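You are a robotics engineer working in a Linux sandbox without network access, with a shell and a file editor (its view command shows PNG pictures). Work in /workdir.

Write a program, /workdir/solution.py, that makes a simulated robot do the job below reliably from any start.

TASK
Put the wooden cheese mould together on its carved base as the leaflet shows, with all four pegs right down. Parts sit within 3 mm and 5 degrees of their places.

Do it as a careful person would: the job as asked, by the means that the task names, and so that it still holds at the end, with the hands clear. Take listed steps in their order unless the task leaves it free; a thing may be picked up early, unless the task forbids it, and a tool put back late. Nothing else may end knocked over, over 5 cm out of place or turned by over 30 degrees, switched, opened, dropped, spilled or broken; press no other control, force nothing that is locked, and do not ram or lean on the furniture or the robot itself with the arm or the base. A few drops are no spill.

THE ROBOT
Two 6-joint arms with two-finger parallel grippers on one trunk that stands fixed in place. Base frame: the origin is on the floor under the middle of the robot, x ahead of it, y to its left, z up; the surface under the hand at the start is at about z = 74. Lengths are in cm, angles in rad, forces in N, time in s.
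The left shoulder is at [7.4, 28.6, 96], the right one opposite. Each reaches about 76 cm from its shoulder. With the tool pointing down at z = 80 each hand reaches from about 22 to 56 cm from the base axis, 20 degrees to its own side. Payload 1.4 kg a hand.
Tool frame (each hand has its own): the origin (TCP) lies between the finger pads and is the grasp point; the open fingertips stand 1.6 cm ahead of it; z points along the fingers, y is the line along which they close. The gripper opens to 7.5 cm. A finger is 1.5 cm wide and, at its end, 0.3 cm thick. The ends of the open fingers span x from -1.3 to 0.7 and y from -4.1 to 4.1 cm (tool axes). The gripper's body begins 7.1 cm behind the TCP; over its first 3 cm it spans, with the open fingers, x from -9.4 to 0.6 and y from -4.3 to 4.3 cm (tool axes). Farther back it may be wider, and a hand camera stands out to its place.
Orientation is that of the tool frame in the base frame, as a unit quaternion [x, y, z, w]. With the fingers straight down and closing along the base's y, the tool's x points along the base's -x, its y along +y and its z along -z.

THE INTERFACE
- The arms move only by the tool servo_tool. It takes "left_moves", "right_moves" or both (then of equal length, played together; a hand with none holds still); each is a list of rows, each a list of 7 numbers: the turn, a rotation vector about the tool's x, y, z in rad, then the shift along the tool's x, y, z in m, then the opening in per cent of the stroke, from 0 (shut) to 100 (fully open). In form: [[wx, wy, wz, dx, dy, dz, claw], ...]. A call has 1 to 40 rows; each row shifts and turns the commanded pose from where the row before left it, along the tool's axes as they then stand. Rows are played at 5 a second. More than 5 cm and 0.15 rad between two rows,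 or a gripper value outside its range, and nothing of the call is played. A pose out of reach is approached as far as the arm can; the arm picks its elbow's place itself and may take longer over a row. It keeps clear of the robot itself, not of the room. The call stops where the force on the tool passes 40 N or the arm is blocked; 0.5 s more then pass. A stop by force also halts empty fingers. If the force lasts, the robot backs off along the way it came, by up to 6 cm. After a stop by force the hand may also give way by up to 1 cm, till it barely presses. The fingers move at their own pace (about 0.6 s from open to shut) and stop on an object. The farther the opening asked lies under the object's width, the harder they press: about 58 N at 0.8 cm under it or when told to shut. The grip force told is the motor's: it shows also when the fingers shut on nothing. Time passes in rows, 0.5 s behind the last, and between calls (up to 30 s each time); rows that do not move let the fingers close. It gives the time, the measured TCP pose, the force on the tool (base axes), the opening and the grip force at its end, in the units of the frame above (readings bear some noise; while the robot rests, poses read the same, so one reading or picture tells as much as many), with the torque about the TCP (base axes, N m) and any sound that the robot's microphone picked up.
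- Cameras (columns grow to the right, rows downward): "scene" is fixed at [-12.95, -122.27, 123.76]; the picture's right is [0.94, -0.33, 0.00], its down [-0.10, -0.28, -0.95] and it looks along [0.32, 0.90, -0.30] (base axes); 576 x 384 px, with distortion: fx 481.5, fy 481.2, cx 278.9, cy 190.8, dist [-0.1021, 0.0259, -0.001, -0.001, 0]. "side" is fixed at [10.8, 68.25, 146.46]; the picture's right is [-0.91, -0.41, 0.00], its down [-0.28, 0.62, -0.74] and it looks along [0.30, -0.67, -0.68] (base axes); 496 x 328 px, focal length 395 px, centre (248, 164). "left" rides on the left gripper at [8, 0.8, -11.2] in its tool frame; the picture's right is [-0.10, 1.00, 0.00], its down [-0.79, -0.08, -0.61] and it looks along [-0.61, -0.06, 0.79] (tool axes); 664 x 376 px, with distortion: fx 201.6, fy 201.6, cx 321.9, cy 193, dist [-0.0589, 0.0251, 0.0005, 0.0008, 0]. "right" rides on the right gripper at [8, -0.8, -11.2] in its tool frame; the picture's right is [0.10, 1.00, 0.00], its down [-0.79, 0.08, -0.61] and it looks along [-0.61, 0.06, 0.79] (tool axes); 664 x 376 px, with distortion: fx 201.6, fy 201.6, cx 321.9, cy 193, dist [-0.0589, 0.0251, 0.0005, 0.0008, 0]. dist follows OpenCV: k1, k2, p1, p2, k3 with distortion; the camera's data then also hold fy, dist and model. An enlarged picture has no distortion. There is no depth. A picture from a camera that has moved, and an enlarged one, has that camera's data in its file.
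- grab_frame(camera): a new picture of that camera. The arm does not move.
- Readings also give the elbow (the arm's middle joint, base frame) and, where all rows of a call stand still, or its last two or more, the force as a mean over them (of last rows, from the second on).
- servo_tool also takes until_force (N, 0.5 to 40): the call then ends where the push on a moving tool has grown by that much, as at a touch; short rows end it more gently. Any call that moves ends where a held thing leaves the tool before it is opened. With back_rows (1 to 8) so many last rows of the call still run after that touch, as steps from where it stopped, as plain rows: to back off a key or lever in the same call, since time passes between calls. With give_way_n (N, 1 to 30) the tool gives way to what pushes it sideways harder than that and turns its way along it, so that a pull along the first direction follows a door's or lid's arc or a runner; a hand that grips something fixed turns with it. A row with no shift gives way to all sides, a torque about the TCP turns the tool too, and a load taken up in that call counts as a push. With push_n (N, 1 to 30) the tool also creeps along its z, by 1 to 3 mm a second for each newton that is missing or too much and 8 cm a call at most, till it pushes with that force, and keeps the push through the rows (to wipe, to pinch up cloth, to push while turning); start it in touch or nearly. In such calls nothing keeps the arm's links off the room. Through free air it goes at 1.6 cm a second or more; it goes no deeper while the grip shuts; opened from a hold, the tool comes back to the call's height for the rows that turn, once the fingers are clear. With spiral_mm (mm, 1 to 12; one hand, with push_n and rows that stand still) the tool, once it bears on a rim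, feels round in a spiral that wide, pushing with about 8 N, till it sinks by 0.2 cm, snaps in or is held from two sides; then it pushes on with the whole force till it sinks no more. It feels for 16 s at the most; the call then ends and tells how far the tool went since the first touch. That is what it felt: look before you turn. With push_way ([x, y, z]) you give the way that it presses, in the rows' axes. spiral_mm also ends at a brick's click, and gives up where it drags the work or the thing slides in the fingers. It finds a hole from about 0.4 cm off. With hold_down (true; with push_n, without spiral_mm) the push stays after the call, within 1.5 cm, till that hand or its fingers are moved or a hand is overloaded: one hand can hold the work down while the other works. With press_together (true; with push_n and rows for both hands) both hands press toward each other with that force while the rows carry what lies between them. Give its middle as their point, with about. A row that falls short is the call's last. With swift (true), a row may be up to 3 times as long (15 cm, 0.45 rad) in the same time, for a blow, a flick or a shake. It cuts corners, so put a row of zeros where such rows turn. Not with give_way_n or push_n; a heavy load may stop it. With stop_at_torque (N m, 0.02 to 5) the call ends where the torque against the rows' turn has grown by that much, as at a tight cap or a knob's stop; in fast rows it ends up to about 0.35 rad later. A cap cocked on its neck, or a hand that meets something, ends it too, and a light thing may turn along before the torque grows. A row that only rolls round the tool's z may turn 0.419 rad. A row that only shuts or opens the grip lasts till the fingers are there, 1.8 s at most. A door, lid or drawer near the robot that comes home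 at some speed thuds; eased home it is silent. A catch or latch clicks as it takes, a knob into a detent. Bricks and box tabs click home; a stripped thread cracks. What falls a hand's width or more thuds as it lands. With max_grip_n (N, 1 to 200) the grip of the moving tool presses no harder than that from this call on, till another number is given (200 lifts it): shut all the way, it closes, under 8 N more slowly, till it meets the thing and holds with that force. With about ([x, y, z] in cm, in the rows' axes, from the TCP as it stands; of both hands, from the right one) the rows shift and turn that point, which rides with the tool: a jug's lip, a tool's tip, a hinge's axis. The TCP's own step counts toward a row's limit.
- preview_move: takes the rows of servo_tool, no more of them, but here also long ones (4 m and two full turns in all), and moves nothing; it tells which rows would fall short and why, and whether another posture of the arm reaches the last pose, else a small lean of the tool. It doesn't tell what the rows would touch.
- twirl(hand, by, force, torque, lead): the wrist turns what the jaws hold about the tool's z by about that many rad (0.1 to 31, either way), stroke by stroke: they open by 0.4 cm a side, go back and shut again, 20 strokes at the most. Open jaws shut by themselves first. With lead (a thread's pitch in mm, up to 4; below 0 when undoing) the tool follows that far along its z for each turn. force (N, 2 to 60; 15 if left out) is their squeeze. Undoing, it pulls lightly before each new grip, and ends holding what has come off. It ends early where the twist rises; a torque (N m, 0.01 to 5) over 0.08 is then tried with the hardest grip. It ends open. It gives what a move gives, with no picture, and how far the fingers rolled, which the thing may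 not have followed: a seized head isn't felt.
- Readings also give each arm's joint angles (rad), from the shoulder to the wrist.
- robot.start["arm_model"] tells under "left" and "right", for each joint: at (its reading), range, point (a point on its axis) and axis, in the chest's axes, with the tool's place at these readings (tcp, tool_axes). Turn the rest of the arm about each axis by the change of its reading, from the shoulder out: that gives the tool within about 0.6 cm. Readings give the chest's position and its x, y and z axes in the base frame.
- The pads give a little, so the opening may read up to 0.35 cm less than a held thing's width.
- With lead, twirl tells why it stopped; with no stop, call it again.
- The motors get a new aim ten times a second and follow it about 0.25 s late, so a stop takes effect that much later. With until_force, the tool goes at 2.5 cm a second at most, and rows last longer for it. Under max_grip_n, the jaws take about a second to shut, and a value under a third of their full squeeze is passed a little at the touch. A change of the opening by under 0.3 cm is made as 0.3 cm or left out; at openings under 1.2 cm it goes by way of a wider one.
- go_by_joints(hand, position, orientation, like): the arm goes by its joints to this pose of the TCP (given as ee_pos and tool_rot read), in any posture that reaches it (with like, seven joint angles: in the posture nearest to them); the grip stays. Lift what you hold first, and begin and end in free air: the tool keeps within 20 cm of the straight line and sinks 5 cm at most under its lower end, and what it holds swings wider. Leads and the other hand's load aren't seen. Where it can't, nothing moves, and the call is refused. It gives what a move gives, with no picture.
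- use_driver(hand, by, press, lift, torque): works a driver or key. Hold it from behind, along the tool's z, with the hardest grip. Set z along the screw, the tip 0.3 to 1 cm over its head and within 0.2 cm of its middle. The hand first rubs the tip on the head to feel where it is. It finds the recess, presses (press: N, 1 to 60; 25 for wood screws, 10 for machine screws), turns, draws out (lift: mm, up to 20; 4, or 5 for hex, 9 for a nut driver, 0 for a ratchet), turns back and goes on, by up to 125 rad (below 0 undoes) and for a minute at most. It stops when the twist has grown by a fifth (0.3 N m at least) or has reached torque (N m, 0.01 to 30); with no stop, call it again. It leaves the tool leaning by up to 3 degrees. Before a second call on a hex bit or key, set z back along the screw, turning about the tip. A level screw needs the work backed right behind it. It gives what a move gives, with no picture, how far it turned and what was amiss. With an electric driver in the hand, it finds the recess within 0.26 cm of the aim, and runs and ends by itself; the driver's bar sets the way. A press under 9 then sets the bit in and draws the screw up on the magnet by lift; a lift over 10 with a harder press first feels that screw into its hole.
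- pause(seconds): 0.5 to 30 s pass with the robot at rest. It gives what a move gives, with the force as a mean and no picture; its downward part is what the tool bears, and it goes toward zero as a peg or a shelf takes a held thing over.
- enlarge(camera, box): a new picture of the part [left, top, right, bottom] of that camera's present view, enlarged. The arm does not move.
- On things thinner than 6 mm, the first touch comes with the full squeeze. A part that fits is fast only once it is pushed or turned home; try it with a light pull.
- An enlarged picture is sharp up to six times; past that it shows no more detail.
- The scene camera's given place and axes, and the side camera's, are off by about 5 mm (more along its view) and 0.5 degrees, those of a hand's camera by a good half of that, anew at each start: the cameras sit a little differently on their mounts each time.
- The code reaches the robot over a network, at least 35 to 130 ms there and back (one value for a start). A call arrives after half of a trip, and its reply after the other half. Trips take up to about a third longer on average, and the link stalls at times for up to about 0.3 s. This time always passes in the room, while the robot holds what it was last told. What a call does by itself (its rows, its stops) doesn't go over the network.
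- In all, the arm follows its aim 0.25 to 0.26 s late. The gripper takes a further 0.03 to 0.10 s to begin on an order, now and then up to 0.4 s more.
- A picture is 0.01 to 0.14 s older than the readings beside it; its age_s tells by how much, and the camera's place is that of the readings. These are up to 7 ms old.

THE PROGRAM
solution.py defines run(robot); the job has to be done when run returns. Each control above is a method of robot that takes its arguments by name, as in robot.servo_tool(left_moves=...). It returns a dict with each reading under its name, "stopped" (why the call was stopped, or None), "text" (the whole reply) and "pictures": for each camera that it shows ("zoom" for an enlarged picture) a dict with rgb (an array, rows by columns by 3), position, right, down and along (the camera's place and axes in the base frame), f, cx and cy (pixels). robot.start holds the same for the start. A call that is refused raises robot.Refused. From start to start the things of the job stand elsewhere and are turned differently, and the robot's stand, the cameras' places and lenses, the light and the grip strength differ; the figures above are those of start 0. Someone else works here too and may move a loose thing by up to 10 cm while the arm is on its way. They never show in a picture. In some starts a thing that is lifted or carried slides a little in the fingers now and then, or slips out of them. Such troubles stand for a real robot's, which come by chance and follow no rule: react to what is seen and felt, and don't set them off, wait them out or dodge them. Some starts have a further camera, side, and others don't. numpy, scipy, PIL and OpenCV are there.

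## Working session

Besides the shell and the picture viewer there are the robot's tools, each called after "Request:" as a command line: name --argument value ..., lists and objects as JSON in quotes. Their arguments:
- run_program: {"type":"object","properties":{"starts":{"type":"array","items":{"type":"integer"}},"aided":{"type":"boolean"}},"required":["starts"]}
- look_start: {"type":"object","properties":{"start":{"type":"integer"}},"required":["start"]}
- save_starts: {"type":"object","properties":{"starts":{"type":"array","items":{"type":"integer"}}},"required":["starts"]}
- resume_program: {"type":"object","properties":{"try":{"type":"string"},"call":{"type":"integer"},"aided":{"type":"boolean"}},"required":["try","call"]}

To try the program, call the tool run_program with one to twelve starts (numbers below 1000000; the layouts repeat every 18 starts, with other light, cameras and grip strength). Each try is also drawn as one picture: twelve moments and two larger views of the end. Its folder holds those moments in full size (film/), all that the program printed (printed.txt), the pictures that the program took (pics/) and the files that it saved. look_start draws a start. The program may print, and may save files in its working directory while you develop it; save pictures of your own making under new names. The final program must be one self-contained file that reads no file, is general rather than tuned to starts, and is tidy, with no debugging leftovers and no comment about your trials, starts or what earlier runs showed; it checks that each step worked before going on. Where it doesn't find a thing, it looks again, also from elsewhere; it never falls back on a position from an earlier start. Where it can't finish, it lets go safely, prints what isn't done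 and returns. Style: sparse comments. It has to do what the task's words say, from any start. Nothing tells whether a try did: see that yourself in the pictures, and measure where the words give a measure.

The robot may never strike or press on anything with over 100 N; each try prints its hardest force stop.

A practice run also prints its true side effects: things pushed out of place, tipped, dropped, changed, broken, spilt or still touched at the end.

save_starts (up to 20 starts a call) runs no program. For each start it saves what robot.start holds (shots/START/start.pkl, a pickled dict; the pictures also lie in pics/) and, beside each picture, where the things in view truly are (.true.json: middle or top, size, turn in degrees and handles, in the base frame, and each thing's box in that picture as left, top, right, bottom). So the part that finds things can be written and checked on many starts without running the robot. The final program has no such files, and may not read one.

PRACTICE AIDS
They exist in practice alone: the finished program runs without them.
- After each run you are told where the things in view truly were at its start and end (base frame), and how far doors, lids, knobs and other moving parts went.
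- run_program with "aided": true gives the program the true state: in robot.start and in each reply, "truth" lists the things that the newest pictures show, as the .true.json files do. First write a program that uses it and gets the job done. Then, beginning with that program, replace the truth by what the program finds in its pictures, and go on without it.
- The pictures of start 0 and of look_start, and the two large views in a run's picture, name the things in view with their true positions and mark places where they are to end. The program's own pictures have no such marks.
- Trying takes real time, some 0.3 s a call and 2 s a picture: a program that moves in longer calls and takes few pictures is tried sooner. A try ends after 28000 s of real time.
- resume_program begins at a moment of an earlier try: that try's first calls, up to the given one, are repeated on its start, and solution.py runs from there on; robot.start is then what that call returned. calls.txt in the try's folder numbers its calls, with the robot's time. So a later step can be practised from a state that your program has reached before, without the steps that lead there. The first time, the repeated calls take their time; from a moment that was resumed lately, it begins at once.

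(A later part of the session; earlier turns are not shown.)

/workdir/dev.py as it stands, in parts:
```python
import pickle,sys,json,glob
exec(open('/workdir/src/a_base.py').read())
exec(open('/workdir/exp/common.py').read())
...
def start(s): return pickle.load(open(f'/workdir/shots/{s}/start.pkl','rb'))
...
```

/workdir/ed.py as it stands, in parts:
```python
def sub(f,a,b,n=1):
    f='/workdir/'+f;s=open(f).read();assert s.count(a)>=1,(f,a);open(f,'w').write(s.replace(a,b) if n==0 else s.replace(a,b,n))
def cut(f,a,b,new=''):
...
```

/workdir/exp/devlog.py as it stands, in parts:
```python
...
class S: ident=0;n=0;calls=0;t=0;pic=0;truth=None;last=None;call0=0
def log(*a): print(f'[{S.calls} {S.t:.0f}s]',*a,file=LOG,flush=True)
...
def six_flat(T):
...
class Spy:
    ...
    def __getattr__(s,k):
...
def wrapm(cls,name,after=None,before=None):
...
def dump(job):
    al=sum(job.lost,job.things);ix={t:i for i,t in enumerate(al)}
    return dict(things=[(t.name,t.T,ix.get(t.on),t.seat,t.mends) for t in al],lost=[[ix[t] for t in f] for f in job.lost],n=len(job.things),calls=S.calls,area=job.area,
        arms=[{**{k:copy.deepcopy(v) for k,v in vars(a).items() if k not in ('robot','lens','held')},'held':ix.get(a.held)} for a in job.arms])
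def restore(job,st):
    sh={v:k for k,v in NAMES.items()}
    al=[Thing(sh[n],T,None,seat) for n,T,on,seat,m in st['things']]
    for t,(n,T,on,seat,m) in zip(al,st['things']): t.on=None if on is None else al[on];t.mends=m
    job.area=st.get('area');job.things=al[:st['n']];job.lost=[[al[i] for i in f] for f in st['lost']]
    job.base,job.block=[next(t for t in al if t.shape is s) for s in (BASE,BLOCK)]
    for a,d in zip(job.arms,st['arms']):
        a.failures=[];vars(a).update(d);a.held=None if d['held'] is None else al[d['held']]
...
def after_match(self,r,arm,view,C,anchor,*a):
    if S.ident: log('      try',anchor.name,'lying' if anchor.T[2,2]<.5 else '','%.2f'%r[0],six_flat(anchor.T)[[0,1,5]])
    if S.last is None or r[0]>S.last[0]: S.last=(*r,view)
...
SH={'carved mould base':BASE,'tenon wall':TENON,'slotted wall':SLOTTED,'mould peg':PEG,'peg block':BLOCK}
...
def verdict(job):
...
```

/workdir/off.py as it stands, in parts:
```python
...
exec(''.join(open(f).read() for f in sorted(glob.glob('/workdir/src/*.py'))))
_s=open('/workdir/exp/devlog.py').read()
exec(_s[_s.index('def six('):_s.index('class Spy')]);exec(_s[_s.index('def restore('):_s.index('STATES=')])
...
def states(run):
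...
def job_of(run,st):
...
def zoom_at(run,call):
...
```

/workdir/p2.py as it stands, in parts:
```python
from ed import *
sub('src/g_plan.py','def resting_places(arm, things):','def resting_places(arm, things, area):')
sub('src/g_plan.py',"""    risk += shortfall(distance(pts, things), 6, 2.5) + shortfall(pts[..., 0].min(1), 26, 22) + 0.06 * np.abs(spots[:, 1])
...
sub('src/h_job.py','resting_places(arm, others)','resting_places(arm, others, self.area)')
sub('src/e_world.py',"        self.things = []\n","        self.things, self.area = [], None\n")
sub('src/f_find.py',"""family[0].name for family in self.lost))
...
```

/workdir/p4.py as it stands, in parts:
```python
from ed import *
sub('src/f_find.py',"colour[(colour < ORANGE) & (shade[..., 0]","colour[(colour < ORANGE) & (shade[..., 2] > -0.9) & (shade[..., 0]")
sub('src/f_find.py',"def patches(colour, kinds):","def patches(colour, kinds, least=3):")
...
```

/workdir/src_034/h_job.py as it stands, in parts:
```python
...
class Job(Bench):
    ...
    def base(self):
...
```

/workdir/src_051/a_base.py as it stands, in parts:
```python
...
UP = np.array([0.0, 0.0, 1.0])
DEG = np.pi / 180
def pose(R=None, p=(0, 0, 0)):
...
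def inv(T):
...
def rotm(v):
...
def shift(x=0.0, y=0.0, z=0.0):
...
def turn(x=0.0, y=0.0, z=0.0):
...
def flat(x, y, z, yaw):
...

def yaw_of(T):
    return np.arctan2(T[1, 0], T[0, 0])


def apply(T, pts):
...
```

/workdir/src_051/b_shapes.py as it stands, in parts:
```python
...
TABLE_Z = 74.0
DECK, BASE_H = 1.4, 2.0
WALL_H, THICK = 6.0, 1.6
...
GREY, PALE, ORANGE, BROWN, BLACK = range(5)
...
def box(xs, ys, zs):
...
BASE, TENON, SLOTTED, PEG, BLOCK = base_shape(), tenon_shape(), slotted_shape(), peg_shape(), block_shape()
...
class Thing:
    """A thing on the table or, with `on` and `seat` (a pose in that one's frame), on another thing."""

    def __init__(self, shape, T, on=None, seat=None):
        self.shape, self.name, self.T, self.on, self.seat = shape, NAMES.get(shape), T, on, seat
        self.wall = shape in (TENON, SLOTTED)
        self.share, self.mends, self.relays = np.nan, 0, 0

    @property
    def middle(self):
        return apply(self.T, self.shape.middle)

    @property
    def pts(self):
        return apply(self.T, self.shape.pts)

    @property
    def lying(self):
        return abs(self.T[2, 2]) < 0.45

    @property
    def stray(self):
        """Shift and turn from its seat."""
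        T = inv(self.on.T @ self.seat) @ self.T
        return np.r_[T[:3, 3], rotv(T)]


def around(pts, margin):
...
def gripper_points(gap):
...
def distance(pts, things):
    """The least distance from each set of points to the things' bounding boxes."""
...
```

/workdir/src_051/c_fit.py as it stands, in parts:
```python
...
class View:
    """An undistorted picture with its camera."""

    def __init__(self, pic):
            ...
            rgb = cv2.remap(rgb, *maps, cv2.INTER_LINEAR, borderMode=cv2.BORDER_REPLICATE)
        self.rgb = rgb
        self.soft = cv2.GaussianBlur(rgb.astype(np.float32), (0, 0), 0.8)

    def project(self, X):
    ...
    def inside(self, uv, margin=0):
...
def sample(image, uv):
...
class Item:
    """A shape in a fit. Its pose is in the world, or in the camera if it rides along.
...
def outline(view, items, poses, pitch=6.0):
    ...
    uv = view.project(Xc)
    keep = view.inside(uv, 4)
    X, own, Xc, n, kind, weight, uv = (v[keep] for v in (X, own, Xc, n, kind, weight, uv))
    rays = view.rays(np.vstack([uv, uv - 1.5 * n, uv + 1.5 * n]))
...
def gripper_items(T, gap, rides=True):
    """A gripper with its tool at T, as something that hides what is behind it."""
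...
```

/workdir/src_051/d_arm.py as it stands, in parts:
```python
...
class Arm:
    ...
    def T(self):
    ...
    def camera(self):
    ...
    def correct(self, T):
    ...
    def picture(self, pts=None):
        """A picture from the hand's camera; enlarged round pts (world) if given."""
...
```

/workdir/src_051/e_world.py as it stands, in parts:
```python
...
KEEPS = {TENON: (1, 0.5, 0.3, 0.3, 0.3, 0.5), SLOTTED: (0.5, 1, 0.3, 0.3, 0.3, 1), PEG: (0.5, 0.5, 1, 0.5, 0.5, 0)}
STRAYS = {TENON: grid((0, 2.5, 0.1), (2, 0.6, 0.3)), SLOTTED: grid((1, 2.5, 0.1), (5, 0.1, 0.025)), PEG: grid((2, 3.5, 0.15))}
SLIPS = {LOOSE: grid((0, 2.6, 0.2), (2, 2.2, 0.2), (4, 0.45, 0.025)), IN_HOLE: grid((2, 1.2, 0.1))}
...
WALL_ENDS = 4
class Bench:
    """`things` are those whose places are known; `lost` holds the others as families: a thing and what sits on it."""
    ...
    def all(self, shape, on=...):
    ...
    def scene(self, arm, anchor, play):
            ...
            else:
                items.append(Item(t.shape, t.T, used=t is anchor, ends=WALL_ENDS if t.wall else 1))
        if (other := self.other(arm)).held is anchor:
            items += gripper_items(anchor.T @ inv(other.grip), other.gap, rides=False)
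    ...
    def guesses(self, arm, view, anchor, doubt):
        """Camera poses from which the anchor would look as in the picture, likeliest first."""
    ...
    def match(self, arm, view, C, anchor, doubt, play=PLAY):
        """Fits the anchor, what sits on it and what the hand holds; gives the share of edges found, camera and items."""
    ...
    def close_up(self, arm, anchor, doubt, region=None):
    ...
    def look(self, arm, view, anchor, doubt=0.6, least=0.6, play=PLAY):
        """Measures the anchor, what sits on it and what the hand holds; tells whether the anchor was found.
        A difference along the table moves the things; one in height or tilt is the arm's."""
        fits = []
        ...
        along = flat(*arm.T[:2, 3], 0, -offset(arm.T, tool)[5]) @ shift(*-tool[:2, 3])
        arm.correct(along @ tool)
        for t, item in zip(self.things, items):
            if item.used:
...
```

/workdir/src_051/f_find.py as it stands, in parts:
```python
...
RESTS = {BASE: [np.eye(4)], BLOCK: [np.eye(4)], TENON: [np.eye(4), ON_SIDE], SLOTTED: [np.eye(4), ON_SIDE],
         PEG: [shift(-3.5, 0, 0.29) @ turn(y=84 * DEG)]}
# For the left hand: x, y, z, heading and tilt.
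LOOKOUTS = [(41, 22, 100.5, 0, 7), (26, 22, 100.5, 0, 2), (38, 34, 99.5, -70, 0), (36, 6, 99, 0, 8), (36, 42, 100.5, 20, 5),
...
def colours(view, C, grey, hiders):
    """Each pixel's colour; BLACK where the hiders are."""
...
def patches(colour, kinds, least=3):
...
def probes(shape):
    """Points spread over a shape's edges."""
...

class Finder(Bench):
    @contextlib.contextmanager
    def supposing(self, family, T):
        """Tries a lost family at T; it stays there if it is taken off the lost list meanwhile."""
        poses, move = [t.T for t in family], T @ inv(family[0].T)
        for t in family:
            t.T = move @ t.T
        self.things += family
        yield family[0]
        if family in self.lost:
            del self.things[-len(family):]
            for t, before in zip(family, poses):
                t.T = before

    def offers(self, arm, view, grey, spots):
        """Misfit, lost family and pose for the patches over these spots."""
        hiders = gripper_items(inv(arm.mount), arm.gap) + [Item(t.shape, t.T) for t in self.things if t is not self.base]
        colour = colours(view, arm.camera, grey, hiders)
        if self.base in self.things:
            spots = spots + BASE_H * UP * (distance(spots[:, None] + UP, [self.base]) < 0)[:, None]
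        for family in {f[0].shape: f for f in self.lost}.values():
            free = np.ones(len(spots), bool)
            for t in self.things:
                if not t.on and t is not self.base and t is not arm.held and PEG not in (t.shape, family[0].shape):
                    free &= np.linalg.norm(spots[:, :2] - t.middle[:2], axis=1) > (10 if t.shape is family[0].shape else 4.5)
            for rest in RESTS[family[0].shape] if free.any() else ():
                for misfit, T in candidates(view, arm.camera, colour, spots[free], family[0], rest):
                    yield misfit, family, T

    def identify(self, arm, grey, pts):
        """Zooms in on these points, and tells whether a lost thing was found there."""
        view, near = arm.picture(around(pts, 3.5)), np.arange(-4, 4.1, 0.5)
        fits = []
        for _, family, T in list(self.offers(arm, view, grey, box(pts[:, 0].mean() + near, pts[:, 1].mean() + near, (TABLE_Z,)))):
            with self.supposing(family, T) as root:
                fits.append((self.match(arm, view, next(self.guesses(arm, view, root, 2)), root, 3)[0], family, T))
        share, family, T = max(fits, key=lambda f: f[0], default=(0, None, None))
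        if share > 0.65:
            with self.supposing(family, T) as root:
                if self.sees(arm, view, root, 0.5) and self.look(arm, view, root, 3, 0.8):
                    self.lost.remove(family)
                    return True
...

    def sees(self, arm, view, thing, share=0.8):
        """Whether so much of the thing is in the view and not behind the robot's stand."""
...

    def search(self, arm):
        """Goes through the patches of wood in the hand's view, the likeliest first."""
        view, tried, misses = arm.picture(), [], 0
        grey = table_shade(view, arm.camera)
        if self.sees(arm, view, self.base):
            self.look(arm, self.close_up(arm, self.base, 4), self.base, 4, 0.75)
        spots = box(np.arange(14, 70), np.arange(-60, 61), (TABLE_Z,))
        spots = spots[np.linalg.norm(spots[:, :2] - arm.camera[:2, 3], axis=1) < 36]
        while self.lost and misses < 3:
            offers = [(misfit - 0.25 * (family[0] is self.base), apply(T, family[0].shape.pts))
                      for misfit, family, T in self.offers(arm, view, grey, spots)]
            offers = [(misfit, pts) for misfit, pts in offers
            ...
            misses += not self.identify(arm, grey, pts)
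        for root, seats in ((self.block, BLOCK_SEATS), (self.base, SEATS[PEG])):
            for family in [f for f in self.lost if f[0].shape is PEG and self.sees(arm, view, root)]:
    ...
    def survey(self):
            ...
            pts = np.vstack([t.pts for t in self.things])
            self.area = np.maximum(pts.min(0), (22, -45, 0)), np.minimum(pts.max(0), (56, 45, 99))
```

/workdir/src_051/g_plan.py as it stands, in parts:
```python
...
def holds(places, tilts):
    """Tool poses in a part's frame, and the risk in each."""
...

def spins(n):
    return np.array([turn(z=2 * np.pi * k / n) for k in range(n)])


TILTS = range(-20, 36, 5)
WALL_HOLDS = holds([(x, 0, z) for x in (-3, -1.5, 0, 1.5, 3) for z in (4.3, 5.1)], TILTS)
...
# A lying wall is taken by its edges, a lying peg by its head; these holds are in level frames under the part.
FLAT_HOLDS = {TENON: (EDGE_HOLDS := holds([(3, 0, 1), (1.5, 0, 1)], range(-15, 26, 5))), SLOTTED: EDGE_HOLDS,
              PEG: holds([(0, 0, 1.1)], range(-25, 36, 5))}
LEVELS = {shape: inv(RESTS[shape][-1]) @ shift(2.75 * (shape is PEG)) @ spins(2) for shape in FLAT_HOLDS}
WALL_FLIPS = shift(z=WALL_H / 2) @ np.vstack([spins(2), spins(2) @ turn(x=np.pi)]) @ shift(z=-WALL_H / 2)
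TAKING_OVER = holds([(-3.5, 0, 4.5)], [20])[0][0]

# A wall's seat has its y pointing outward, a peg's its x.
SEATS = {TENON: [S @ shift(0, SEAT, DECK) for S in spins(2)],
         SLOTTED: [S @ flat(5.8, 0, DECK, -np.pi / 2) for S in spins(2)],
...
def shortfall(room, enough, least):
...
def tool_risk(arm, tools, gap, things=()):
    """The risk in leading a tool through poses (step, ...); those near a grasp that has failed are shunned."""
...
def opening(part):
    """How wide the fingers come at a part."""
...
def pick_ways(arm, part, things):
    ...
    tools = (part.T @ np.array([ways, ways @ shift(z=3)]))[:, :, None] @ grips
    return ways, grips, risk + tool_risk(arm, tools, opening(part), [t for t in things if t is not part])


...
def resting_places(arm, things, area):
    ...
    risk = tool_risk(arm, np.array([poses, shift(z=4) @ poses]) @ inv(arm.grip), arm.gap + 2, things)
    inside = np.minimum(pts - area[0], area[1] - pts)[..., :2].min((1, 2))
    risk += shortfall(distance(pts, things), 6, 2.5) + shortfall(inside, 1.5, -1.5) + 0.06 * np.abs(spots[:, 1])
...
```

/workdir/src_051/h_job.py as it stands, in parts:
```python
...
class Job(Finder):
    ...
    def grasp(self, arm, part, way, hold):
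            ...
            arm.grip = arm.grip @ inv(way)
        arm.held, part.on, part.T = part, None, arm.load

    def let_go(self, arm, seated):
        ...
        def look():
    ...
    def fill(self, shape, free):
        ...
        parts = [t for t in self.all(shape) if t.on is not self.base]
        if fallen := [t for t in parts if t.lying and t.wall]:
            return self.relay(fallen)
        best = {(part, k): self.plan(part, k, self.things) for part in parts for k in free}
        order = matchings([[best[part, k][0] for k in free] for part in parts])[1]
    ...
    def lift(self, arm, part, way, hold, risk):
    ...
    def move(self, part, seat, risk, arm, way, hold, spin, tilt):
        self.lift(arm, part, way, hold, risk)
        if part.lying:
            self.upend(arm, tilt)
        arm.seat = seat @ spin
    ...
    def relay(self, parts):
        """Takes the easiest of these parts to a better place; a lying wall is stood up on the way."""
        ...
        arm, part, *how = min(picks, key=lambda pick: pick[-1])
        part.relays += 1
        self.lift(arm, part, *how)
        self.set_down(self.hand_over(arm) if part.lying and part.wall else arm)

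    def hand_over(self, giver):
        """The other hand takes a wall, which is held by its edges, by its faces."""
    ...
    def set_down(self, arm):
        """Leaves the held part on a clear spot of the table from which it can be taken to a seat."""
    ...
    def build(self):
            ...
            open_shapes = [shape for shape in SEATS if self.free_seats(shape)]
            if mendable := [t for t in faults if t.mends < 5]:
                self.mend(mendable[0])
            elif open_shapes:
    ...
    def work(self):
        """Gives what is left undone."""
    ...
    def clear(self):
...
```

```bash
cd /workdir && cat > /tmp/p1.py <<'EOF'
import sys;sys.path.insert(0,'/workdir')
from ed import *
sub('src/b_shapes.py','''    """A thing on the table or, with `on` and `seat` (a pose in that one's frame), on another thing."""
''','''    """A thing on the table or, with `on` and `seat` (a pose in that one's frame), in another thing.
    A `propped` one has fallen on or against something, and may have any height and tilt."""
''')
sub('src/b_shapes.py','''        self.wall = shape in (TENON, SLOTTED)
''','''        self.wall, self.propped = shape in (TENON, SLOTTED), False
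''')
sub('src/b_shapes.py','''        return abs(self.T[2, 2]) < 0.45
''','''        return self.T[2, 2] < 0.66 if self.propped else abs(self.T[2, 2]) < 0.45
''')
sub('src/c_fit.py','''    """An undistorted picture with its camera."""
''','''    """An undistorted picture with its camera; `cover` marks where other wood hides the base."""
''')
sub('src/c_fit.py','''        self.rgb = rgb
''','''        self.rgb, self.cover = rgb, np.zeros(rgb.shape[:2], bool)
''')
sub('src/c_fit.py','''    keep = view.inside(uv, 4)
''','''    column, row = np.clip(uv, 0, view.size - 1).astype(int).T
    keep = view.inside(uv, 4) & ~(view.cover[row, column] & np.array([item.shape is BASE for item in items])[own])
''')
sub('src/e_world.py','''                items.append(Item(t.shape, t.T, used=t is anchor, ends=WALL_ENDS if t.wall else 1))
''','''                slack = np.multiply(TILTING, (t.propped and t is anchor, ) * 5 + (0,))
                items.append(Item(t.shape, t.T, slack, used=t is anchor, pivot=t.shape.middle, ends=WALL_ENDS if t.wall else 1))
''')
sub('src/e_world.py','''                slack = np.multiply(TILTING, (t.propped and t is anchor, ) * 5 + (0,))
''','''                slack = TILTING[t.shape] if t.propped and t is anchor else 0.0
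''')
sub('src/e_world.py','''STRAYS = {''','''TILTING = {TENON: (WALL_TILTING := (0, 0, 0, 0.2, 0.12, 0.12)), SLOTTED: WALL_TILTING, PEG: (0, 0, 0, 0.12, 0.12, 0)}
STRAYS = {''')
sub('src/e_world.py','''        A difference along the table moves the things; one in height or tilt is the arm's."""''',
'''        A difference along the table moves the things; one in height or tilt is the arm's, unless the anchor is propped."""''')
sub('src/e_world.py','''        arm.correct(along @ tool)
''','''        along = arm.T @ inv(tool) if anchor.propped else along
        arm.correct(along @ tool)
''')
sub('src/f_find.py','''# For the left hand''','''WALL_FLIPS = shift(z=WALL_H / 2) @ np.vstack([spins(2), spins(2) @ turn(x=np.pi)]) @ shift(z=-WALL_H / 2)
SYMMETRIES = {TENON: WALL_FLIPS, SLOTTED: WALL_FLIPS, PEG: spins(72)}
WALL_LEANS = [turn(y=pitch * DEG) @ turn(x=roll * DEG) for pitch in range(-26, 27, 13) for roll in np.arange(0, 180, 22.5)]
LEANS = {TENON: WALL_LEANS, SLOTTED: WALL_LEANS, PEG: [turn(y=pitch * DEG) for pitch in range(30, 151, 15)]}
# For the left hand''')
sub('src/g_plan.py','''WALL_FLIPS = shift(z=WALL_H / 2) @ np.vstack([spins(2), spins(2) @ turn(x=np.pi)]) @ shift(z=-WALL_H / 2)
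''','')
sub('src/g_plan.py','''def spins(n):
    return np.array([turn(z=2 * np.pi * k / n) for k in range(n)])


''','')
sub('src/a_base.py','''def yaw_of(''','''def spins(n):
    return np.array([turn(z=2 * np.pi * k / n) for k in range(n)])


def yaw_of(''')
EOF
python3 /tmp/p1.py && sed -n 1,75p src/f_find.py | grep -n "def " 
```

```text
17:def shades(view):
21:def table_shade(view, C):
26:def colours(view, C, grey, hiders):
38:def patches(colour, kinds, least=3):
43:def probes(shape):
53:def candidates(view, C, colour, spots, thing, rest):
60:    def depths(pts):
```

```bash
cd /workdir && cat > /tmp/p2.py <<'EOF'
import sys;sys.path.insert(0,'/workdir')
from ed import *
cut('src/f_find.py','def candidates(','class Finder','''def leaning(shape):
    """Rests of any tilt, a little above the table."""
    return [shift(*-apply(T, shape.middle)[:2], 1 - apply(T, shape.pts)[:, 2].min()) @ T for T in LEANS.get(shape, ())]


def candidates(view, C, colour, spots, thing, rests, most):
    """Poses over the spots in which a thing that rests so would fill a patch of its colour, and their misfit."""
    shape = thing.shape
    mask = patches(colour, (PALE, BROWN) if shape is BLOCK else shape.colour, 1 if shape is PEG else 3)
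    inward = cv2.distanceTransform(mask, cv2.DIST_L2, 3) - cv2.distanceTransform(1 - mask, cv2.DIST_L2, 3)
    hidden = patches(colour, (BLACK, PALE, BROWN) if shape is BASE else BLACK)
    yaws = yaw_of(thing.T) + np.arange(-90, 270 if shape is PEG else 90, 7.5) * DEG

    def depths(pts):
        X = apply(inv(C), pts)
        uv = view.project(X)
        return sample(inward, uv) * X[..., 2] / view.f, (sample(hidden, uv) > 0) | ~view.inside(uv)

    def misfits(pts):
        depth, unseen = depths(pts)
        rim = np.sort(np.where(unseen, 1.0, np.clip(depth, 0, 2)), axis=1)[:, :pts.shape[1] // 2].mean(1)
        return np.where(unseen, 0.35, np.clip(-depth, 0, 1.5)).mean(1) + 0.4 * rim

    for rest in rests if len(spots) else ():
        pts = apply(rest, probes(shape))
        depth, unseen = depths(spots[:, None] + pts.mean(0))
        places = spots[(depth[:, 0] > -0.5) | unseen[:, 0] & (shape is BASE)]
        if not len(places):
            continue
        table = [misfits(places[:, None] + apply(turn(z=yaw), pts)) for yaw in yaws]
        misfit, best = np.min(table, axis=0), np.argmin(table, axis=0)
        for _ in range(6 if shape is PEG else 3):
            k = misfit.argmin()
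            if misfit[k] < (0.5 if shape is BASE else most):
                yield misfit[k], flat(*places[k], yaws[best[k]]) @ rest
            misfit[np.linalg.norm(places - places[k], axis=1) < 7] = 9


''')
cut('src/f_find.py','    @contextlib.contextmanager','    def sees(','''    @contextlib.contextmanager
    def supposing(self, family, T, propped=False):
        """Tries a lost family at T; it stays there if it is taken off the lost list meanwhile."""
        poses, move = [t.T for t in family], T @ inv(family[0].T)
        for t in family:
            t.T = move @ t.T
        family[0].propped = propped
        self.things += family
        yield family[0]
        if family in self.lost:
            del self.things[-len(family):]
            for t, before in zip(family, poses):
                t.T = before

    def paint(self, arm, view, grey):
        """Each pixel's colour, without the known things that stand up from the table."""
        hiders = gripper_items(inv(arm.mount), arm.gap) + [Item(t.shape, t.T) for t in self.things if t is not self.base]
        colour = colours(view, arm.camera, grey, hiders)
        view.cover = patches(colour, PALE, 7) > 0
        return colour

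    def offers(self, arm, view, grey, spots, tilted=False):
        """Misfit, lost family, pose and whether that is a propped one, for the patches over these spots."""
        colour, again = self.paint(arm, view, grey), self.area is not None
        if self.base in self.things and not tilted:
            spots = spots + BASE_H * UP * (distance(spots[:, None] + UP, [self.base]) < 0)[:, None]
        for family in {f[0].shape: f for f in self.lost}.values():
            shape, free = family[0].shape, np.ones(len(spots), bool)
            for t in self.things:
                if not t.on and t is not self.base and t is not arm.held and PEG not in (t.shape, shape):
                    free &= np.linalg.norm(spots[:, :2] - t.middle[:2], axis=1) > (3 if again else 10 if t.shape is shape else 4.5)
            rests = leaning(shape) if tilted else RESTS[shape]
            for misfit, T in candidates(view, arm.camera, colour, spots[free], family[0], rests, 0.45 if again else 0.3):
                touches = again and shape in LEANS and distance(apply(T, probes(shape)), self.things) < 0.5
                yield misfit, family, T, tilted or touches

    def identify(self, arm, grey, pts):
        """Zooms in on these points, and tells whether a lost thing was found there."""
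        view, near = arm.picture(around(pts, 3.5)), np.arange(-4, 4.1, 0.5)
        spots, fits = box(pts[:, 0].mean() + near, pts[:, 1].mean() + near, (TABLE_Z,)), [(0, None, None, False)]
        for tilted in (False, True):
            if tilted and (self.area is None or max(f[0] for f in fits) > 0.88):
                break
            for _, family, T, propped in sorted(self.offers(arm, view, grey, spots, tilted), key=lambda offer: offer[0])[:14]:
                with self.supposing(family, T, propped) as root:
                    share, C, items = self.match(arm, view, next(self.guesses(arm, view, root, 2)), root, 3)
                    T = arm.camera @ inv(C) @ items[self.things.index(root)].T if propped else T
                    fits.append((share - 0.04 * tilted, family, T, propped))
        share, family, T, propped = max(fits, key=lambda f: f[0])
        if share > 0.65:
            with self.supposing(family, T, propped) as root:
                if self.sees(arm, view, root, 0.5) and not self.known(root) and self.look(arm, view, root, 1 if propped else 3, 0.8):
                    if propped:
                        up = UP + RESTS[root.shape][-1][2, :3]
                        root.T = max(root.T @ SYMMETRIES[root.shape], key=lambda T: T[2, :3] @ up)
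                    self.lost.remove(family)
                    return True
        return False

    def known(self, wall):
        """Whether this wall is only another sight of one that has been found."""
        return wall.wall and any(np.linalg.norm(t.middle - wall.middle) < (10 if t.shape is wall.shape else 4.5)
                                 and np.abs(np.diag(inv(t.T) @ wall.T)).min() > 0.95 for t in self.things if t.wall and t is not wall)

''')
sub('src/f_find.py','''            self.look(arm, self.close_up(arm, self.base, 4), self.base, 4, 0.75)
''','''            self.paint(arm, close := self.close_up(arm, self.base, 4), grey)
            self.look(arm, close, self.base, 4, 0.75)
''')
sub('src/f_find.py','''for misfit, family, T in self.offers(arm, view, grey, spots)]''','''for misfit, family, T, _ in self.offers(arm, view, grey, spots)]''')
# planning
sub('src/g_plan.py','''holds([(3, 0, 1), (1.5, 0, 1)], range(-15, 26, 5))''','''holds([(x, 0, z) for z in (1, 1.3, 1.6, 1.9) for x in (3, 1.5)], range(-15, 26, 5))''')
sub('src/g_plan.py','''    return ways, grips, risk + tool_risk(arm, tools, opening(part), [t for t in things if t is not part])
''','''    others = [t for t in things if t is not part]
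    if part.propped:
        lowest = (tools[0, ..., 2, :3] @ gripper_points(opening(part)).T).min(-1) + tools[0, ..., 2, 3]
        risk = risk + shortfall(lowest - part.pts[:, 2].min(), 0.25, -0.4)
        others = [Thing(BASE, shift(z=-1.3) @ t.T) if t.shape is BASE else t for t in others]
    return ways, grips, risk + tool_risk(arm, tools, opening(part), others)
''')
sub('src/h_job.py','''        arm.held, part.on, part.T = part, None, arm.load
''','''        arm.held, part.on, part.propped, part.T = part, None, False, arm.load
''')
sub('src/h_job.py','''        if fallen := [t for t in parts if t.lying and t.wall]:
            return self.relay(fallen)
''','')
sub('src/h_job.py','''            if mendable := [t for t in faults if t.mends < 5]:
''','''            if fallen := [t for t in self.things if t.wall and (t.lying or t.propped)]:
                self.relay(fallen)
            elif mendable := [t for t in faults if t.mends < 5]:
''')
sub('src/h_job.py','''        self.lift(arm, part, way, hold, risk)
        if part.lying:
''','''        lying = part.lying
        self.lift(arm, part, way, hold, risk)
        if lying:
''')
sub('src/h_job.py','''        part.relays += 1
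        self.lift(arm, part, *how)
        self.set_down(self.hand_over(arm) if part.lying and part.wall else arm)
''','''        part.relays += 1
        by_edges = part.lying and part.wall
        self.lift(arm, part, *how)
        self.set_down(self.hand_over(arm) if by_edges else arm)
''')
sub('exp/devlog.py','things=[(t.name,t.T,ix.get(t.on),t.seat,t.mends) for t in al],','things=[(t.name,t.T,ix.get(t.on),t.seat,t.mends) for t in al],propped=[t.propped for t in al],')
sub('exp/devlog.py','''    job.area=st.get('area')''','''    for t,p in zip(al,st.get('propped',())): t.propped=p
    job.area=st.get('area')''')
sub('exp/devlog.py','''log('      try',anchor.name,'lying' if anchor.T[2,2]<.5 else '','%.2f'%r[0],six_flat(anchor.T)[[0,1,5]])''','''r[0]>.6 and log('      try',anchor.name,'propped' if anchor.propped else 'lying' if anchor.T[2,2]<.5 else '','%.2f'%r[0],six_flat(anchor.T))''')
EOF
python3 /tmp/p2.py && cat > /tmp/id.py <<'EOF'
import sys,time;sys.path.insert(0,'/workdir')
from off import *
run=sys.argv[1];lo=int(sys.argv[2])
_m=Bench.match
def m(self,arm,view,C,anchor,*a):
    r=_m(self,arm,view,C,anchor,*a)
    if r[0]>.6 and V: print('   try',anchor.name,anchor.propped,'%.2f'%r[0],six_flat(anchor.T))
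    return r
Bench.match=m;V=len(sys.argv)>3
for tag,st in states(run):
    if tag[0]=='identify' and st['calls']>=lo:
        j=job_of(run,st);arm=j.arms[tag[1]=='right'];v=zoom_at(run,st['calls']+1);arm.picture=lambda pts=None:v
        for n in range(3):
            t0=time.time();r=j.identify(arm,tag[2],tag[3])
            print(st['calls'],tag[3].mean(0),r,'%.1fs'%(time.time()-t0),*((j.things[-1].name,j.things[-1].propped,'%.2f'%j.things[-1].share,j.things[-1].middle,j.things[-1].T[2,:3]) if r else ()))
            if not r or j.things[-1] is not j.base: break
EOF
python3 /tmp/id.py 051_start184 50; grep -n "truly\|tenon" runs/051_start184/printed.txt | head
```

```text
57 [54.00 -5.00 75.43] True 7.5s base False 0.87 [53.41 -3.95 75.00] [-0.00  0.00  1.00]
57 [54.00 -5.00 75.43] True 7.2s tenon wall True 0.93 [55.90 -1.63 76.46] [-0.01  1.00  0.01]
58 [41.00 -6.00 75.60] True 2.6s peg False 0.85 [42.55  0.77 78.04] [-0.00  0.00  1.00]
59 [ 32.00 -10.00  77.00] False 8.2s
60 [31.00 -2.00 77.00] False 8.0s
66 [53.00 -6.00 75.43] True 5.6s base False 0.87 [52.20 -5.28 75.00] [ 0.00 -0.00  1.00]
66 [53.00 -6.00 75.43] True 1.3s tenon wall True 0.94 [54.51 -2.97 76.92] [-0.01  1.00  0.00]
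67 [ 45.00 -38.00  77.00] True 1.3s tenon wall False 0.98 [ 44.38 -36.99  77.00] [0.00 0.00 1.00]
68 [56.00 -1.00 74.80] False 7.0s
69 [ 52.00 -28.00  77.00] True 2.0s slotted wall False 0.98 [ 51.58 -27.56  77.00] [-0.00  0.00  1.00]
75 [ 21.00 -12.00  77.00] False 7.8s
76 [28.00 21.00 77.00] False 8.4s
77 [29.00  8.00 77.00] False 6.8s
83 [ 25.00 -10.00  77.00] False 9.1s
84 [ 22.00 -15.00  77.00] False 6.5s
85 [ 24.00 -51.00  77.00] False 9.3s
91 [62.00 27.00 77.00] True 1.9s slotted wall False 0.98 [61.92 25.95 77.00] [0.00 0.00 1.00]
102 [ 30.00 -25.00  77.00] False 6.6s
103 [53.00 -3.00 75.43] True 4.8s base False 0.86 [52.68 -2.96 75.00] [-0.00  0.00  1.00]
103 [53.00 -3.00 75.43] True 1.0s tenon wall True 0.98 [55.04 -0.47 76.66] [-0.01  1.00  0.00]
104 [29.00 14.00 77.00] False 4.9s
110 [29.00 -6.00 77.00] False 5.1s
111 [52.00 -5.00 75.43] False 3.8s
112 [28.00  1.00 77.00] False 6.3s
118 [31.00 26.00 77.00] False 5.5s
124 [ 49.00 -12.00  75.43] False 3.2s
130 [53.00 -4.00 75.43] True 4.4s base False 0.90 [52.72 -3.99 75.00] [-0.00  0.00  1.00]
130 [53.00 -4.00 75.43] True 4.5s tenon wall True 0.93 [55.21 -1.57 76.49] [-0.02  1.00  0.02]
131 [ 31.00 -17.00  77.00] False 6.0s
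132 [ 52.00 -11.00  75.43] True 4.3s base False 0.85 [52.75 -3.94 75.00] [-0.00  0.00  1.00]
132 [ 52.00 -11.00  75.43] False 3.5s
138 [53.00 -5.00 75.43] True 0.9s base False 0.96 [52.05 -5.13 75.00] [0.00 0.00 1.00]
138 [53.00 -5.00 75.43] True 0.9s tenon wall True 0.95 [54.59 -2.76 76.59] [0.02 1.00 0.01]
139 [ 51.00 -12.00  75.43] False 2.3s
140 [46.00 -4.00 75.43] False 0.8s
146 [ 28.00 -14.00  77.00] False 4.2s
147 [31.00 -5.00 77.00] False 3.9s
153 [27.00 13.00 77.00] False 4.2s
154 [28.00 18.00 74.80] False 5.0s
155 [ 50.00 -12.00  77.00] False 4.4s
163 [54.00 -5.00 75.43] True 7.4s base False 0.86 [53.42 -3.89 75.00] [-0.00  0.00  1.00]
163 [54.00 -5.00 75.43] True 7.0s tenon wall True 0.95 [55.79 -1.44 76.64] [-0.00  1.00  0.00]
164 [ 32.00 -12.00  77.00] False 7.7s
165 [31.00 -7.00 77.00] False 8.0s
171 [52.00 -5.00 75.43] True 5.8s base False 0.87 [52.23 -5.24 75.00] [0.00 0.00 1.00]
171 [52.00 -5.00 75.43] True 5.4s tenon wall True 0.93 [54.89 -2.63 76.37] [0.02 1.00 0.02]
172 [ 52.00 -27.00  75.60] True 2.5s slotted wall False 0.99 [ 51.59 -27.52  77.00] [-0.00  0.00  1.00]
173 [ 44.00 -37.00  77.00] True 1.7s tenon wall False 1.00 [ 44.39 -36.92  77.00] [ 0.00 -0.00  1.00]
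174 [56.00 -1.00 74.80] True 3.0s base False 0.94 [52.14 -5.09 75.00] [-0.00  0.00  1.00]
174 [56.00 -1.00 74.80] True 2.2s tenon wall True 0.98 [54.74 -2.60 76.52] [0.01 1.00 0.01]
175 [40.00 -4.00 75.60] True 1.1s peg False 0.99 [41.65  0.11 77.95] [0.00 0.00 1.00]
176 [ 49.00 -12.00  75.43] True 3.4s base False 0.89 [52.14 -4.89 75.00] [ 0.00 -0.00  1.00]
176 [ 49.00 -12.00  75.43] False 3.0s
182 [27.00 20.00 77.00] False 8.9s
183 [29.00 11.00 77.00] False 7.9s
184 [29.00  5.00 77.00] False 7.2s
190 [ 23.00 -15.00  77.00] False 6.2s
191 [ 28.00 -27.00  77.00] False 7.6s
192 [ 23.00 -41.00  77.00] False 7.8s
198 [62.00 26.00 77.00] True 1.9s slotted wall False 0.97 [61.91 25.97 77.00] [-0.00 -0.00  1.00]
209 [ 30.00 -25.00  77.00] False 6.7s
210 [53.00 -4.00 75.43] True 4.8s base False 0.87 [52.70 -2.96 75.00] [-0.00  0.00  1.00]
210 [53.00 -4.00 75.43] True 1.0s tenon wall True 0.98 [55.02 -0.45 76.71] [-0.01  1.00  0.00]
211 [29.00  8.00 77.00] False 4.7s
217 [53.00 -5.00 75.43] False 3.9s
218 [29.00 -6.00 77.00] False 6.1s
219 [28.00  1.00 77.00] False 6.0s
225 [31.00 27.00 77.00] False 5.8s
231 [ 50.00 -12.00  75.43] True 3.5s base False 0.88 [52.43 -4.53 75.00] [0.00 0.00 1.00]
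231 [ 50.00 -12.00  75.43] False 3.0s
237 [53.00 -5.00 75.43] True 4.6s base False 0.85 [52.73 -4.01 75.00] [-0.00  0.00  1.00]
237 [53.00 -5.00 75.43] True 4.7s tenon wall True 0.94 [55.05 -1.41 76.78] [0.00 1.00 0.00]
238 [ 31.00 -18.00  77.00] False 5.3s
239 [54.00  2.00 75.43] True 4.2s base False 0.87 [52.69 -4.10 75.00] [-0.00  0.00  1.00]
239 [54.00  2.00 75.43] True 4.2s tenon wall True 0.94 [55.19 -1.58 76.54] [-0.02  1.00  0.01]
245 [52.00 -5.00 75.43] True 1.0s base False 0.95 [52.06 -5.15 75.00] [ 0.00 -0.00  1.00]
245 [52.00 -5.00 75.43] True 0.9s tenon wall True 0.95 [54.53 -2.80 76.70] [0.01 1.00 0.01]
246 [ 51.00 -12.00  75.43] True 0.9s base False 0.96 [52.05 -5.15 75.00] [ 0.00 -0.00  1.00]
246 [ 51.00 -12.00  75.43] False 1.7s
247 [54.00  2.00 75.43] False 3.5s
253 [31.00 -7.00 77.00] False 3.7s
254 [ 28.00 -14.00  77.00] False 3.8s
260 [27.00 11.00 77.00] False 4.3s
261 [ 50.00 -11.00  74.80] False 4.0s
262 [27.00 18.00 77.00] False 4.7s
1:Starting over from what is there: a tenon wall slipped out of the left hand
2:Starting over from what is there: not found: base, tenon wall
3:Starting over from what is there: not found: base, tenon wall
4:['not found: base, tenon wall', '2 x tenon wall not put in', '2 x slotted wall not put in', '4 x peg not put in'] [] 267 p6.75 p7.23 p7.43 p8.43 s16.88 s25.13 t33.12 t5.25
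```

```bash
cd /workdir && cat > /tmp/v.py <<'EOF'
import sys;sys.path.insert(0,'/workdir')
from off import *
run='051_start184'
ims=[cv2.resize(zoom_at(run,c+1).rgb,(440,280)) for c in (57,59,75,76,83,85)]
cv2.imwrite('/tmp/m.jpg',np.vstack([np.hstack(ims[:3]),np.hstack(ims[3:])])[...,::-1])
EOF
python3 /tmp/v.py
```

```text
(no output)
```

View /tmp/m.jpg

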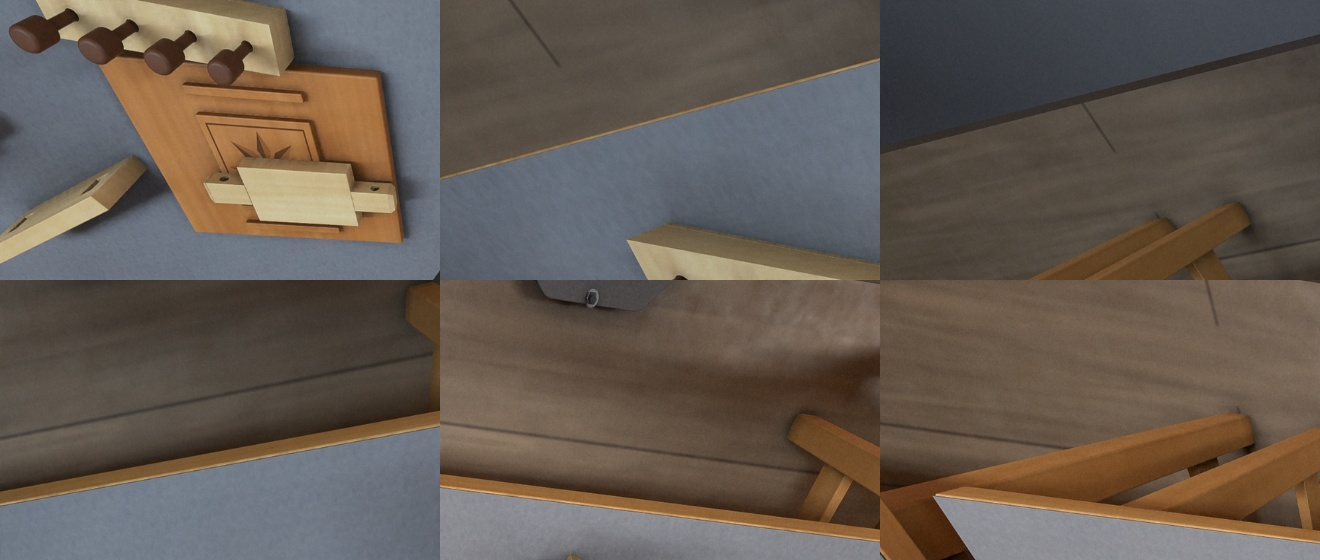

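```bash
cd /workdir && cat > /tmp/p3.py <<'EOF'
import sys;sys.path.insert(0,'/workdir')
from ed import *
cut('src/f_find.py','        while self.lost and misses < 3:','        for root, seats in (','''        while self.lost and len(missed) < 3:
            offers = [(misfit - 0.25 * (family[0] is self.base) + 0.2 * self.remote(T), apply(T, family[0].shape.pts))
                      for misfit, family, T, _ in self.offers(arm, view, grey, spots)]
            offers = [(misfit, pts) for misfit, pts in offers
                      if all(np.linalg.norm(apply(arm.T, p) - pts.mean(0)) > 5 for p in missed)]
            if not offers:
                break
            pts = min(offers, key=lambda offer: offer[0])[1]
            if not self.identify(arm, grey, pts):
                missed.append(apply(inv(arm.T), pts.mean(0)))
''')
sub('src/f_find.py','view, tried, misses = arm.picture(), [], 0','view, missed = arm.picture(), []')
sub('src/f_find.py','''    def search(self, arm):''','''    def remote(self, T):
        """Whether this is outside the area in which the things stood at first."""
        return self.area is not None and (np.maximum(self.area[0] - T[:3, 3], T[:3, 3] - self.area[1])[:2] > 0).any()

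    def search(self, arm):''')
sub('src/f_find.py','''            self.area = np.maximum(pts.min(0), (22, -45, 0)), np.minimum(pts.max(0), (56, 45, 99))''','''            self.area = pts.min(0), pts.max(0)''')
sub('src/g_plan.py','''    inside = np.minimum(pts - area[0], area[1] - pts)[..., :2].min((1, 2))''','''    inside = np.minimum(pts - np.maximum(area[0], (22, -45, 0)), np.minimum(area[1], (56, 45, 99)) - pts)[..., :2].min((1, 2))''')
EOF
python3 /tmp/p3.py
cat > exp/e22.py <<'EOF'
class Dropper(Spy):
    def servo_tool(s,**kw):
        g=Spy.__getattr__(s,'servo_tool');key=next(k for k in kw if k.endswith('_moves'));rows=kw[key];name=key[:-6]
        fr=[f.name for f in traceback.extract_stack()]
        arm=S.job.arms[name=='right']
        if arm.held and 'travel' in fr and any(f.startswith('put_') for f in fr) and len(rows)>8 and arm.held.name not in S.dropped and S.rng.random()<(.6 if arm.held.wall else .4):
            T=arm.command;ks=[]
            for i,r in enumerate(rows):
                T=T@pose(rotm(r[:3]),np.array(r[3:6])*100);m=apply(T@arm.grip,arm.held.shape.middle);m[2]=75
                if 3<=i<len(rows)-3 and distance(m[None],[S.job.base])<(5 if arm.held.wall else 2): ks.append(i+1)
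            if not ks: return g(**kw)
            k=int(S.rng.choice(ks));S.dropped.append(arm.held.name);nm=arm.held.name
            log('DROP',nm,'row',k,'of',len(rows));S.notes.append('DROP '+nm[:5])
            g(**{key:[r[:6]+[0.0 if i<k-1 else 34.0] for i,r in enumerate(rows[:k+1])]})
            r=g(**{key:[[0.0]*7]*4})
            r=dict(Spy.__getattr__(s,'go_by_joints')(hand=name,position=list(map(float,r[name+'_ee_pos'])),orientation=list(map(float,r[name+'_tool_rot']))));r['stopped']='slip'
            for t in Spy.__getattr__(s,'grab_frame')(camera='scene').get('truth') or []:
                if t['name'] in SH and abs(t['tilt'])>3: log('   LANDED',t['name'],t['centre'],'tilt',t['tilt'],'yaw',t['yaw'])
            return r
        return g(**kw)
wrapm(Job,'lift',None,lambda self,arm,part,way,hold,risk:part.propped and (log('PROPPED',arm.name,part.name,part.middle,part.T[2,:3],'hold',hold[:3,3],'tool z',(part.T@way@hold)[:3,2],'risk %.1f'%risk),S.notes.append('prop')))
def run(robot):
    S.rng=np.random.default_rng(int(abs(sum(robot.start['pictures']['scene']['position']))*1e4));S.dropped=[]
    job=S.job=Job(Dropper(robot))
    undone=job.work()
    job.clear()
    print(undone,S.notes,S.calls,verdict(job))
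EOF
./mk.sh exp/devlog.py exp/e22.py
```

```text
(no output)
```

Request:
run_program --starts '[184,182]' --aided true

```text
start 184: the program ran to its end; ended at 2131 s after 1254 calls; force stops 0; side effects: none; picture: runs/052_start184/film.png
truly, at the start (base frame, cm): carved mould base middle [58.2, 0.9, 75.0], turned -105.0 degrees; tenon wall middle [43.9, 23.8, 77.0], turned 172.0 degrees; slotted wall middle [61.8, 24.4, 77.0], turned 132.0 degrees; tenon wall middle [44.6, -36.7, 77.0], turned 102.0 degrees; slotted wall middle [51.7, -27.2, 77.0], turned -167.0 degrees; mould peg middle [41.4, 0.4, 78.0], turned -110.0 degrees; mould peg middle [40.0, -3.4, 78.0], turned -110.0 degrees; mould peg middle [38.7, -7.2, 78.0], turned -110.0 degrees; mould peg middle [37.4, -10.9, 78.0], turned -110.0 degrees; peg block middle [39.4, -5.3, 75.6], turned -110.0 degrees
truly, at the end (base frame, cm): carved mould base middle [51.9, -4.7, 75.0], turned -104.0 degrees; tenon wall middle [57.5, -6.1, 78.4], turned 76.0 degrees; slotted wall middle [53.2, 0.9, 78.4], turned 76.0 degrees; tenon wall middle [46.2, -3.3, 78.4], turned -104.0 degrees; slotted wall middle [50.5, -10.4, 78.4], turned 76.0 degrees; mould peg middle [41.3, 0.3, 78.0], turned -110.0 degrees; mould peg middle [59.2, 0.9, 79.8], turned -164.0 degrees; mould peg middle [38.6, -7.2, 78.0], turned -110.0 degrees; mould peg middle [40.2, -10.5, 75.5], turned -40.0 degrees
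Starting over from what is there: a tenon wall slipped out of the left hand
Starting over from what is there: a slotted wall slipped out of the right hand
Starting over from what is there: a peg slipped out of the right hand
Starting over from what is there: not found: peg
Starting over from what is there: the peg is not where it was
Starting over from what is there: the peg is not where it was
Starting over from what is there: the peg is not where it was
Starting over from what is there: the peg is not where it was
Starting over from what is there: a peg is out of reach
Starting over from what is there: not found: peg
['not found: peg', '3 x peg not put in'] ['DROP tenon', 'prop', 'DROP slott', 'prop', 'DROP peg', 'prop', 'mend slott', 'prop', 'prop', 'prop', 'prop'] 1251 p0.14 p6.02 p6.88 p7.70 s0.07 s0.11 t0.05 t0.05

start 182: the program ran to its end; ended at 1000 s after 614 calls; force stops 0; side effects: none; picture: runs/052_start182/film.png
truly, at the start (base frame, cm): carved mould base middle [57.3, 6.7, 75.0], turned 6.0 degrees; tenon wall middle [47.2, 29.8, 77.0], turned 80.0 degrees; slotted wall middle [61.6, 24.1, 77.0], turned 67.0 degrees; tenon wall middle [37.6, -24.1, 77.0], turned 103.0 degrees; slotted wall middle [51.0, -22.3, 77.0], turned 100.0 degrees; mould peg middle [36.5, 19.1, 78.0], turned -88.0 degrees; mould peg middle [36.7, 15.1, 78.0], turned -88.0 degrees; mould peg middle [36.8, 11.1, 78.0], turned -88.0 degrees; mould peg middle [36.9, 7.1, 78.0], turned -88.0 degrees; peg block middle [36.7, 13.1, 75.6], turned -88.0 degrees
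truly, at the end (base frame, cm): carved mould base middle [50.1, 3.6, 75.0], turned 55.0 degrees; tenon wall middle [45.3, 6.9, 78.4], turned -126.0 degrees; slotted wall middle [53.5, 8.3, 78.4], turned 55.0 degrees; tenon wall middle [54.8, 0.2, 78.4], turned -125.0 degrees; slotted wall middle [46.7, -1.2, 78.4], turned -126.0 degrees; mould peg middle [59.0, 6.1, 79.8], turned -35.0 degrees; mould peg middle [49.5, 12.7, 79.8], turned -125.0 degrees; mould peg middle [41.2, 1.1, 79.7], turned 55.0 degrees; mould peg middle [50.7, -5.6, 79.8], turned -35.0 degrees; peg block middle [36.9, 13.0, 75.6], turned -89.0 degrees
Starting over from what is there: a tenon wall slipped out of the right hand
Starting over from what is there: a slotted wall slipped out of the left hand
[] ['DROP tenon', 'prop', 'DROP slott', 'prop', 'mend slott'] 611 p0.06 p0.11 p0.12 p0.17 s0.09 s0.09 t0.05 t0.09
```

```bash
cd /workdir && for r in 052_start182 052_start184; do echo $r; grep -E "DROP|LANDED|TROUBLE|PROPPED|MEND|TEXT|FOUND peg \[" runs/$r/log.txt | sed -E 's/ +/ /g' | cut -c1-170; done
```

```text
052_start182
[54 101s] DROP tenon wall row 32 of 37
[58 111s] LANDED tenon wall [49.6, 2.0, 76.8] tilt 90 yaw -121.0
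[58 111s] TROUBLE a tenon wall slipped out of the right hand
[81 160s] PROPPED right tenon wall [49.21 1.72 76.62] [-0.01 1.00 0.00] hold [1.20 0.00 1.63] tool z [ 0.23 0.34 -0.91] risk 0.9
[222 408s] DROP slotted wall row 11 of 15
[226 413s] TROUBLE a slotted wall slipped out of the left hand
[248 449s] PROPPED left slotted wall [55.73 12.40 78.54] [-0.01 0.00 1.00] hold [-1.74 0.00 4.96] tool z [ 0.27 -0.20 -0.94] risk 0.0
[490 819s] MEND slotted wall [5.80 0.00] 1.13
052_start184
[49 89s] DROP tenon wall row 20 of 32
[53 96s] LANDED tenon wall [54.6, 7.7, 76.0] tilt 91 yaw 81.0
[53 96s] TROUBLE a tenon wall slipped out of the left hand
[74 148s] PROPPED left tenon wall [55.42 8.78 75.93] [0.15 0.99 0.02] hold [3.00 0.00 1.70] tool z [-0.04 -0.15 -0.99] risk 5.0
[246 454s] DROP slotted wall row 33 of 36
[247 462s] TEXT servo_tool heard: thud
[250 464s] LANDED slotted wall [48.2, -17.0, 75.8] tilt 70 yaw 76.0
[250 464s] TROUBLE a slotted wall slipped out of the right hand
[274 521s] PROPPED right slotted wall [ 48.26 -17.26 75.60] [-0.00 0.96 0.27] hold [1.32 0.00 1.98] tool z [ 0.32 0.19 -0.93] risk 1.0
[359 674s] DROP peg row 8 of 23
[360 677s] TEXT servo_tool heard: thud
[363 679s] LANDED mould peg [40.3, -10.5, 75.6] tilt 82 yaw -30.0
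[363 679s] TROUBLE a peg slipped out of the right hand
[511 914s] TROUBLE not found: peg
[612 1081s] FOUND peg [ 43.15 -15.90 77.06] true-est [-2.85 5.40 -1.36] yaw -20
[615 1088s] PROPPED right peg [ 43.15 -15.90 77.06] [-1.00 0.02 0.09] hold [0.12 0.00 1.79] tool z [-0.17 0.08 -0.98] risk 3.0
[620 1096s] TROUBLE the peg is not where it was
[681 1196s] FOUND peg [ 53.00 -18.62 76.76] true-est [-12.70 8.12 -1.16] yaw -1
[741 1291s] MEND slotted wall [5.80 0.00] 1.14
[761 1323s] PROPPED right peg [ 53.00 -18.62 76.76] [-0.96 0.00 -0.29] hold [-0.06 0.00 1.80] tool z [ 0.41 -0.22 -0.89] risk 5.5
[765 1328s] TROUBLE the peg is not where it was
[866 1491s] FOUND peg [ 44.49 -16.86 77.88] true-est [-4.19 6.36 -2.28] yaw -11
[869 1500s] PROPPED left peg [ 44.49 -16.86 77.88] [-0.97 -0.02 -0.26] hold [-0.24 0.00 1.76] tool z [ 0.59 -0.28 -0.76] risk 2.3
[876 1516s] TROUBLE the peg is not where it was
[975 1672s] FOUND peg [ 44.69 -16.05 76.68] true-est [-4.49 5.55 -1.18] yaw -11
[978 1682s] PROPPED right peg [ 44.69 -16.05 76.68] [-1.00 -0.02 0.05] hold [-0.40 0.00 1.67] tool z [ 0.60 -0.12 -0.79] risk 2.1
[982 1689s] TROUBLE the peg is not where it was
[1096 1869s] FOUND peg [58.26 7.54 77.40] true-est [ 0.94 -6.64 2.40] yaw 17
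[1101 1885s] PROPPED left peg [58.26 7.54 77.40] [-0.72 -0.00 0.70] hold [0.24 0.00 7.01] tool z [-0.51 -0.23 -0.83] risk 206.2
[1101 1885s] TROUBLE a peg is out of reach
[1247 2119s] TROUBLE not found: peg
```

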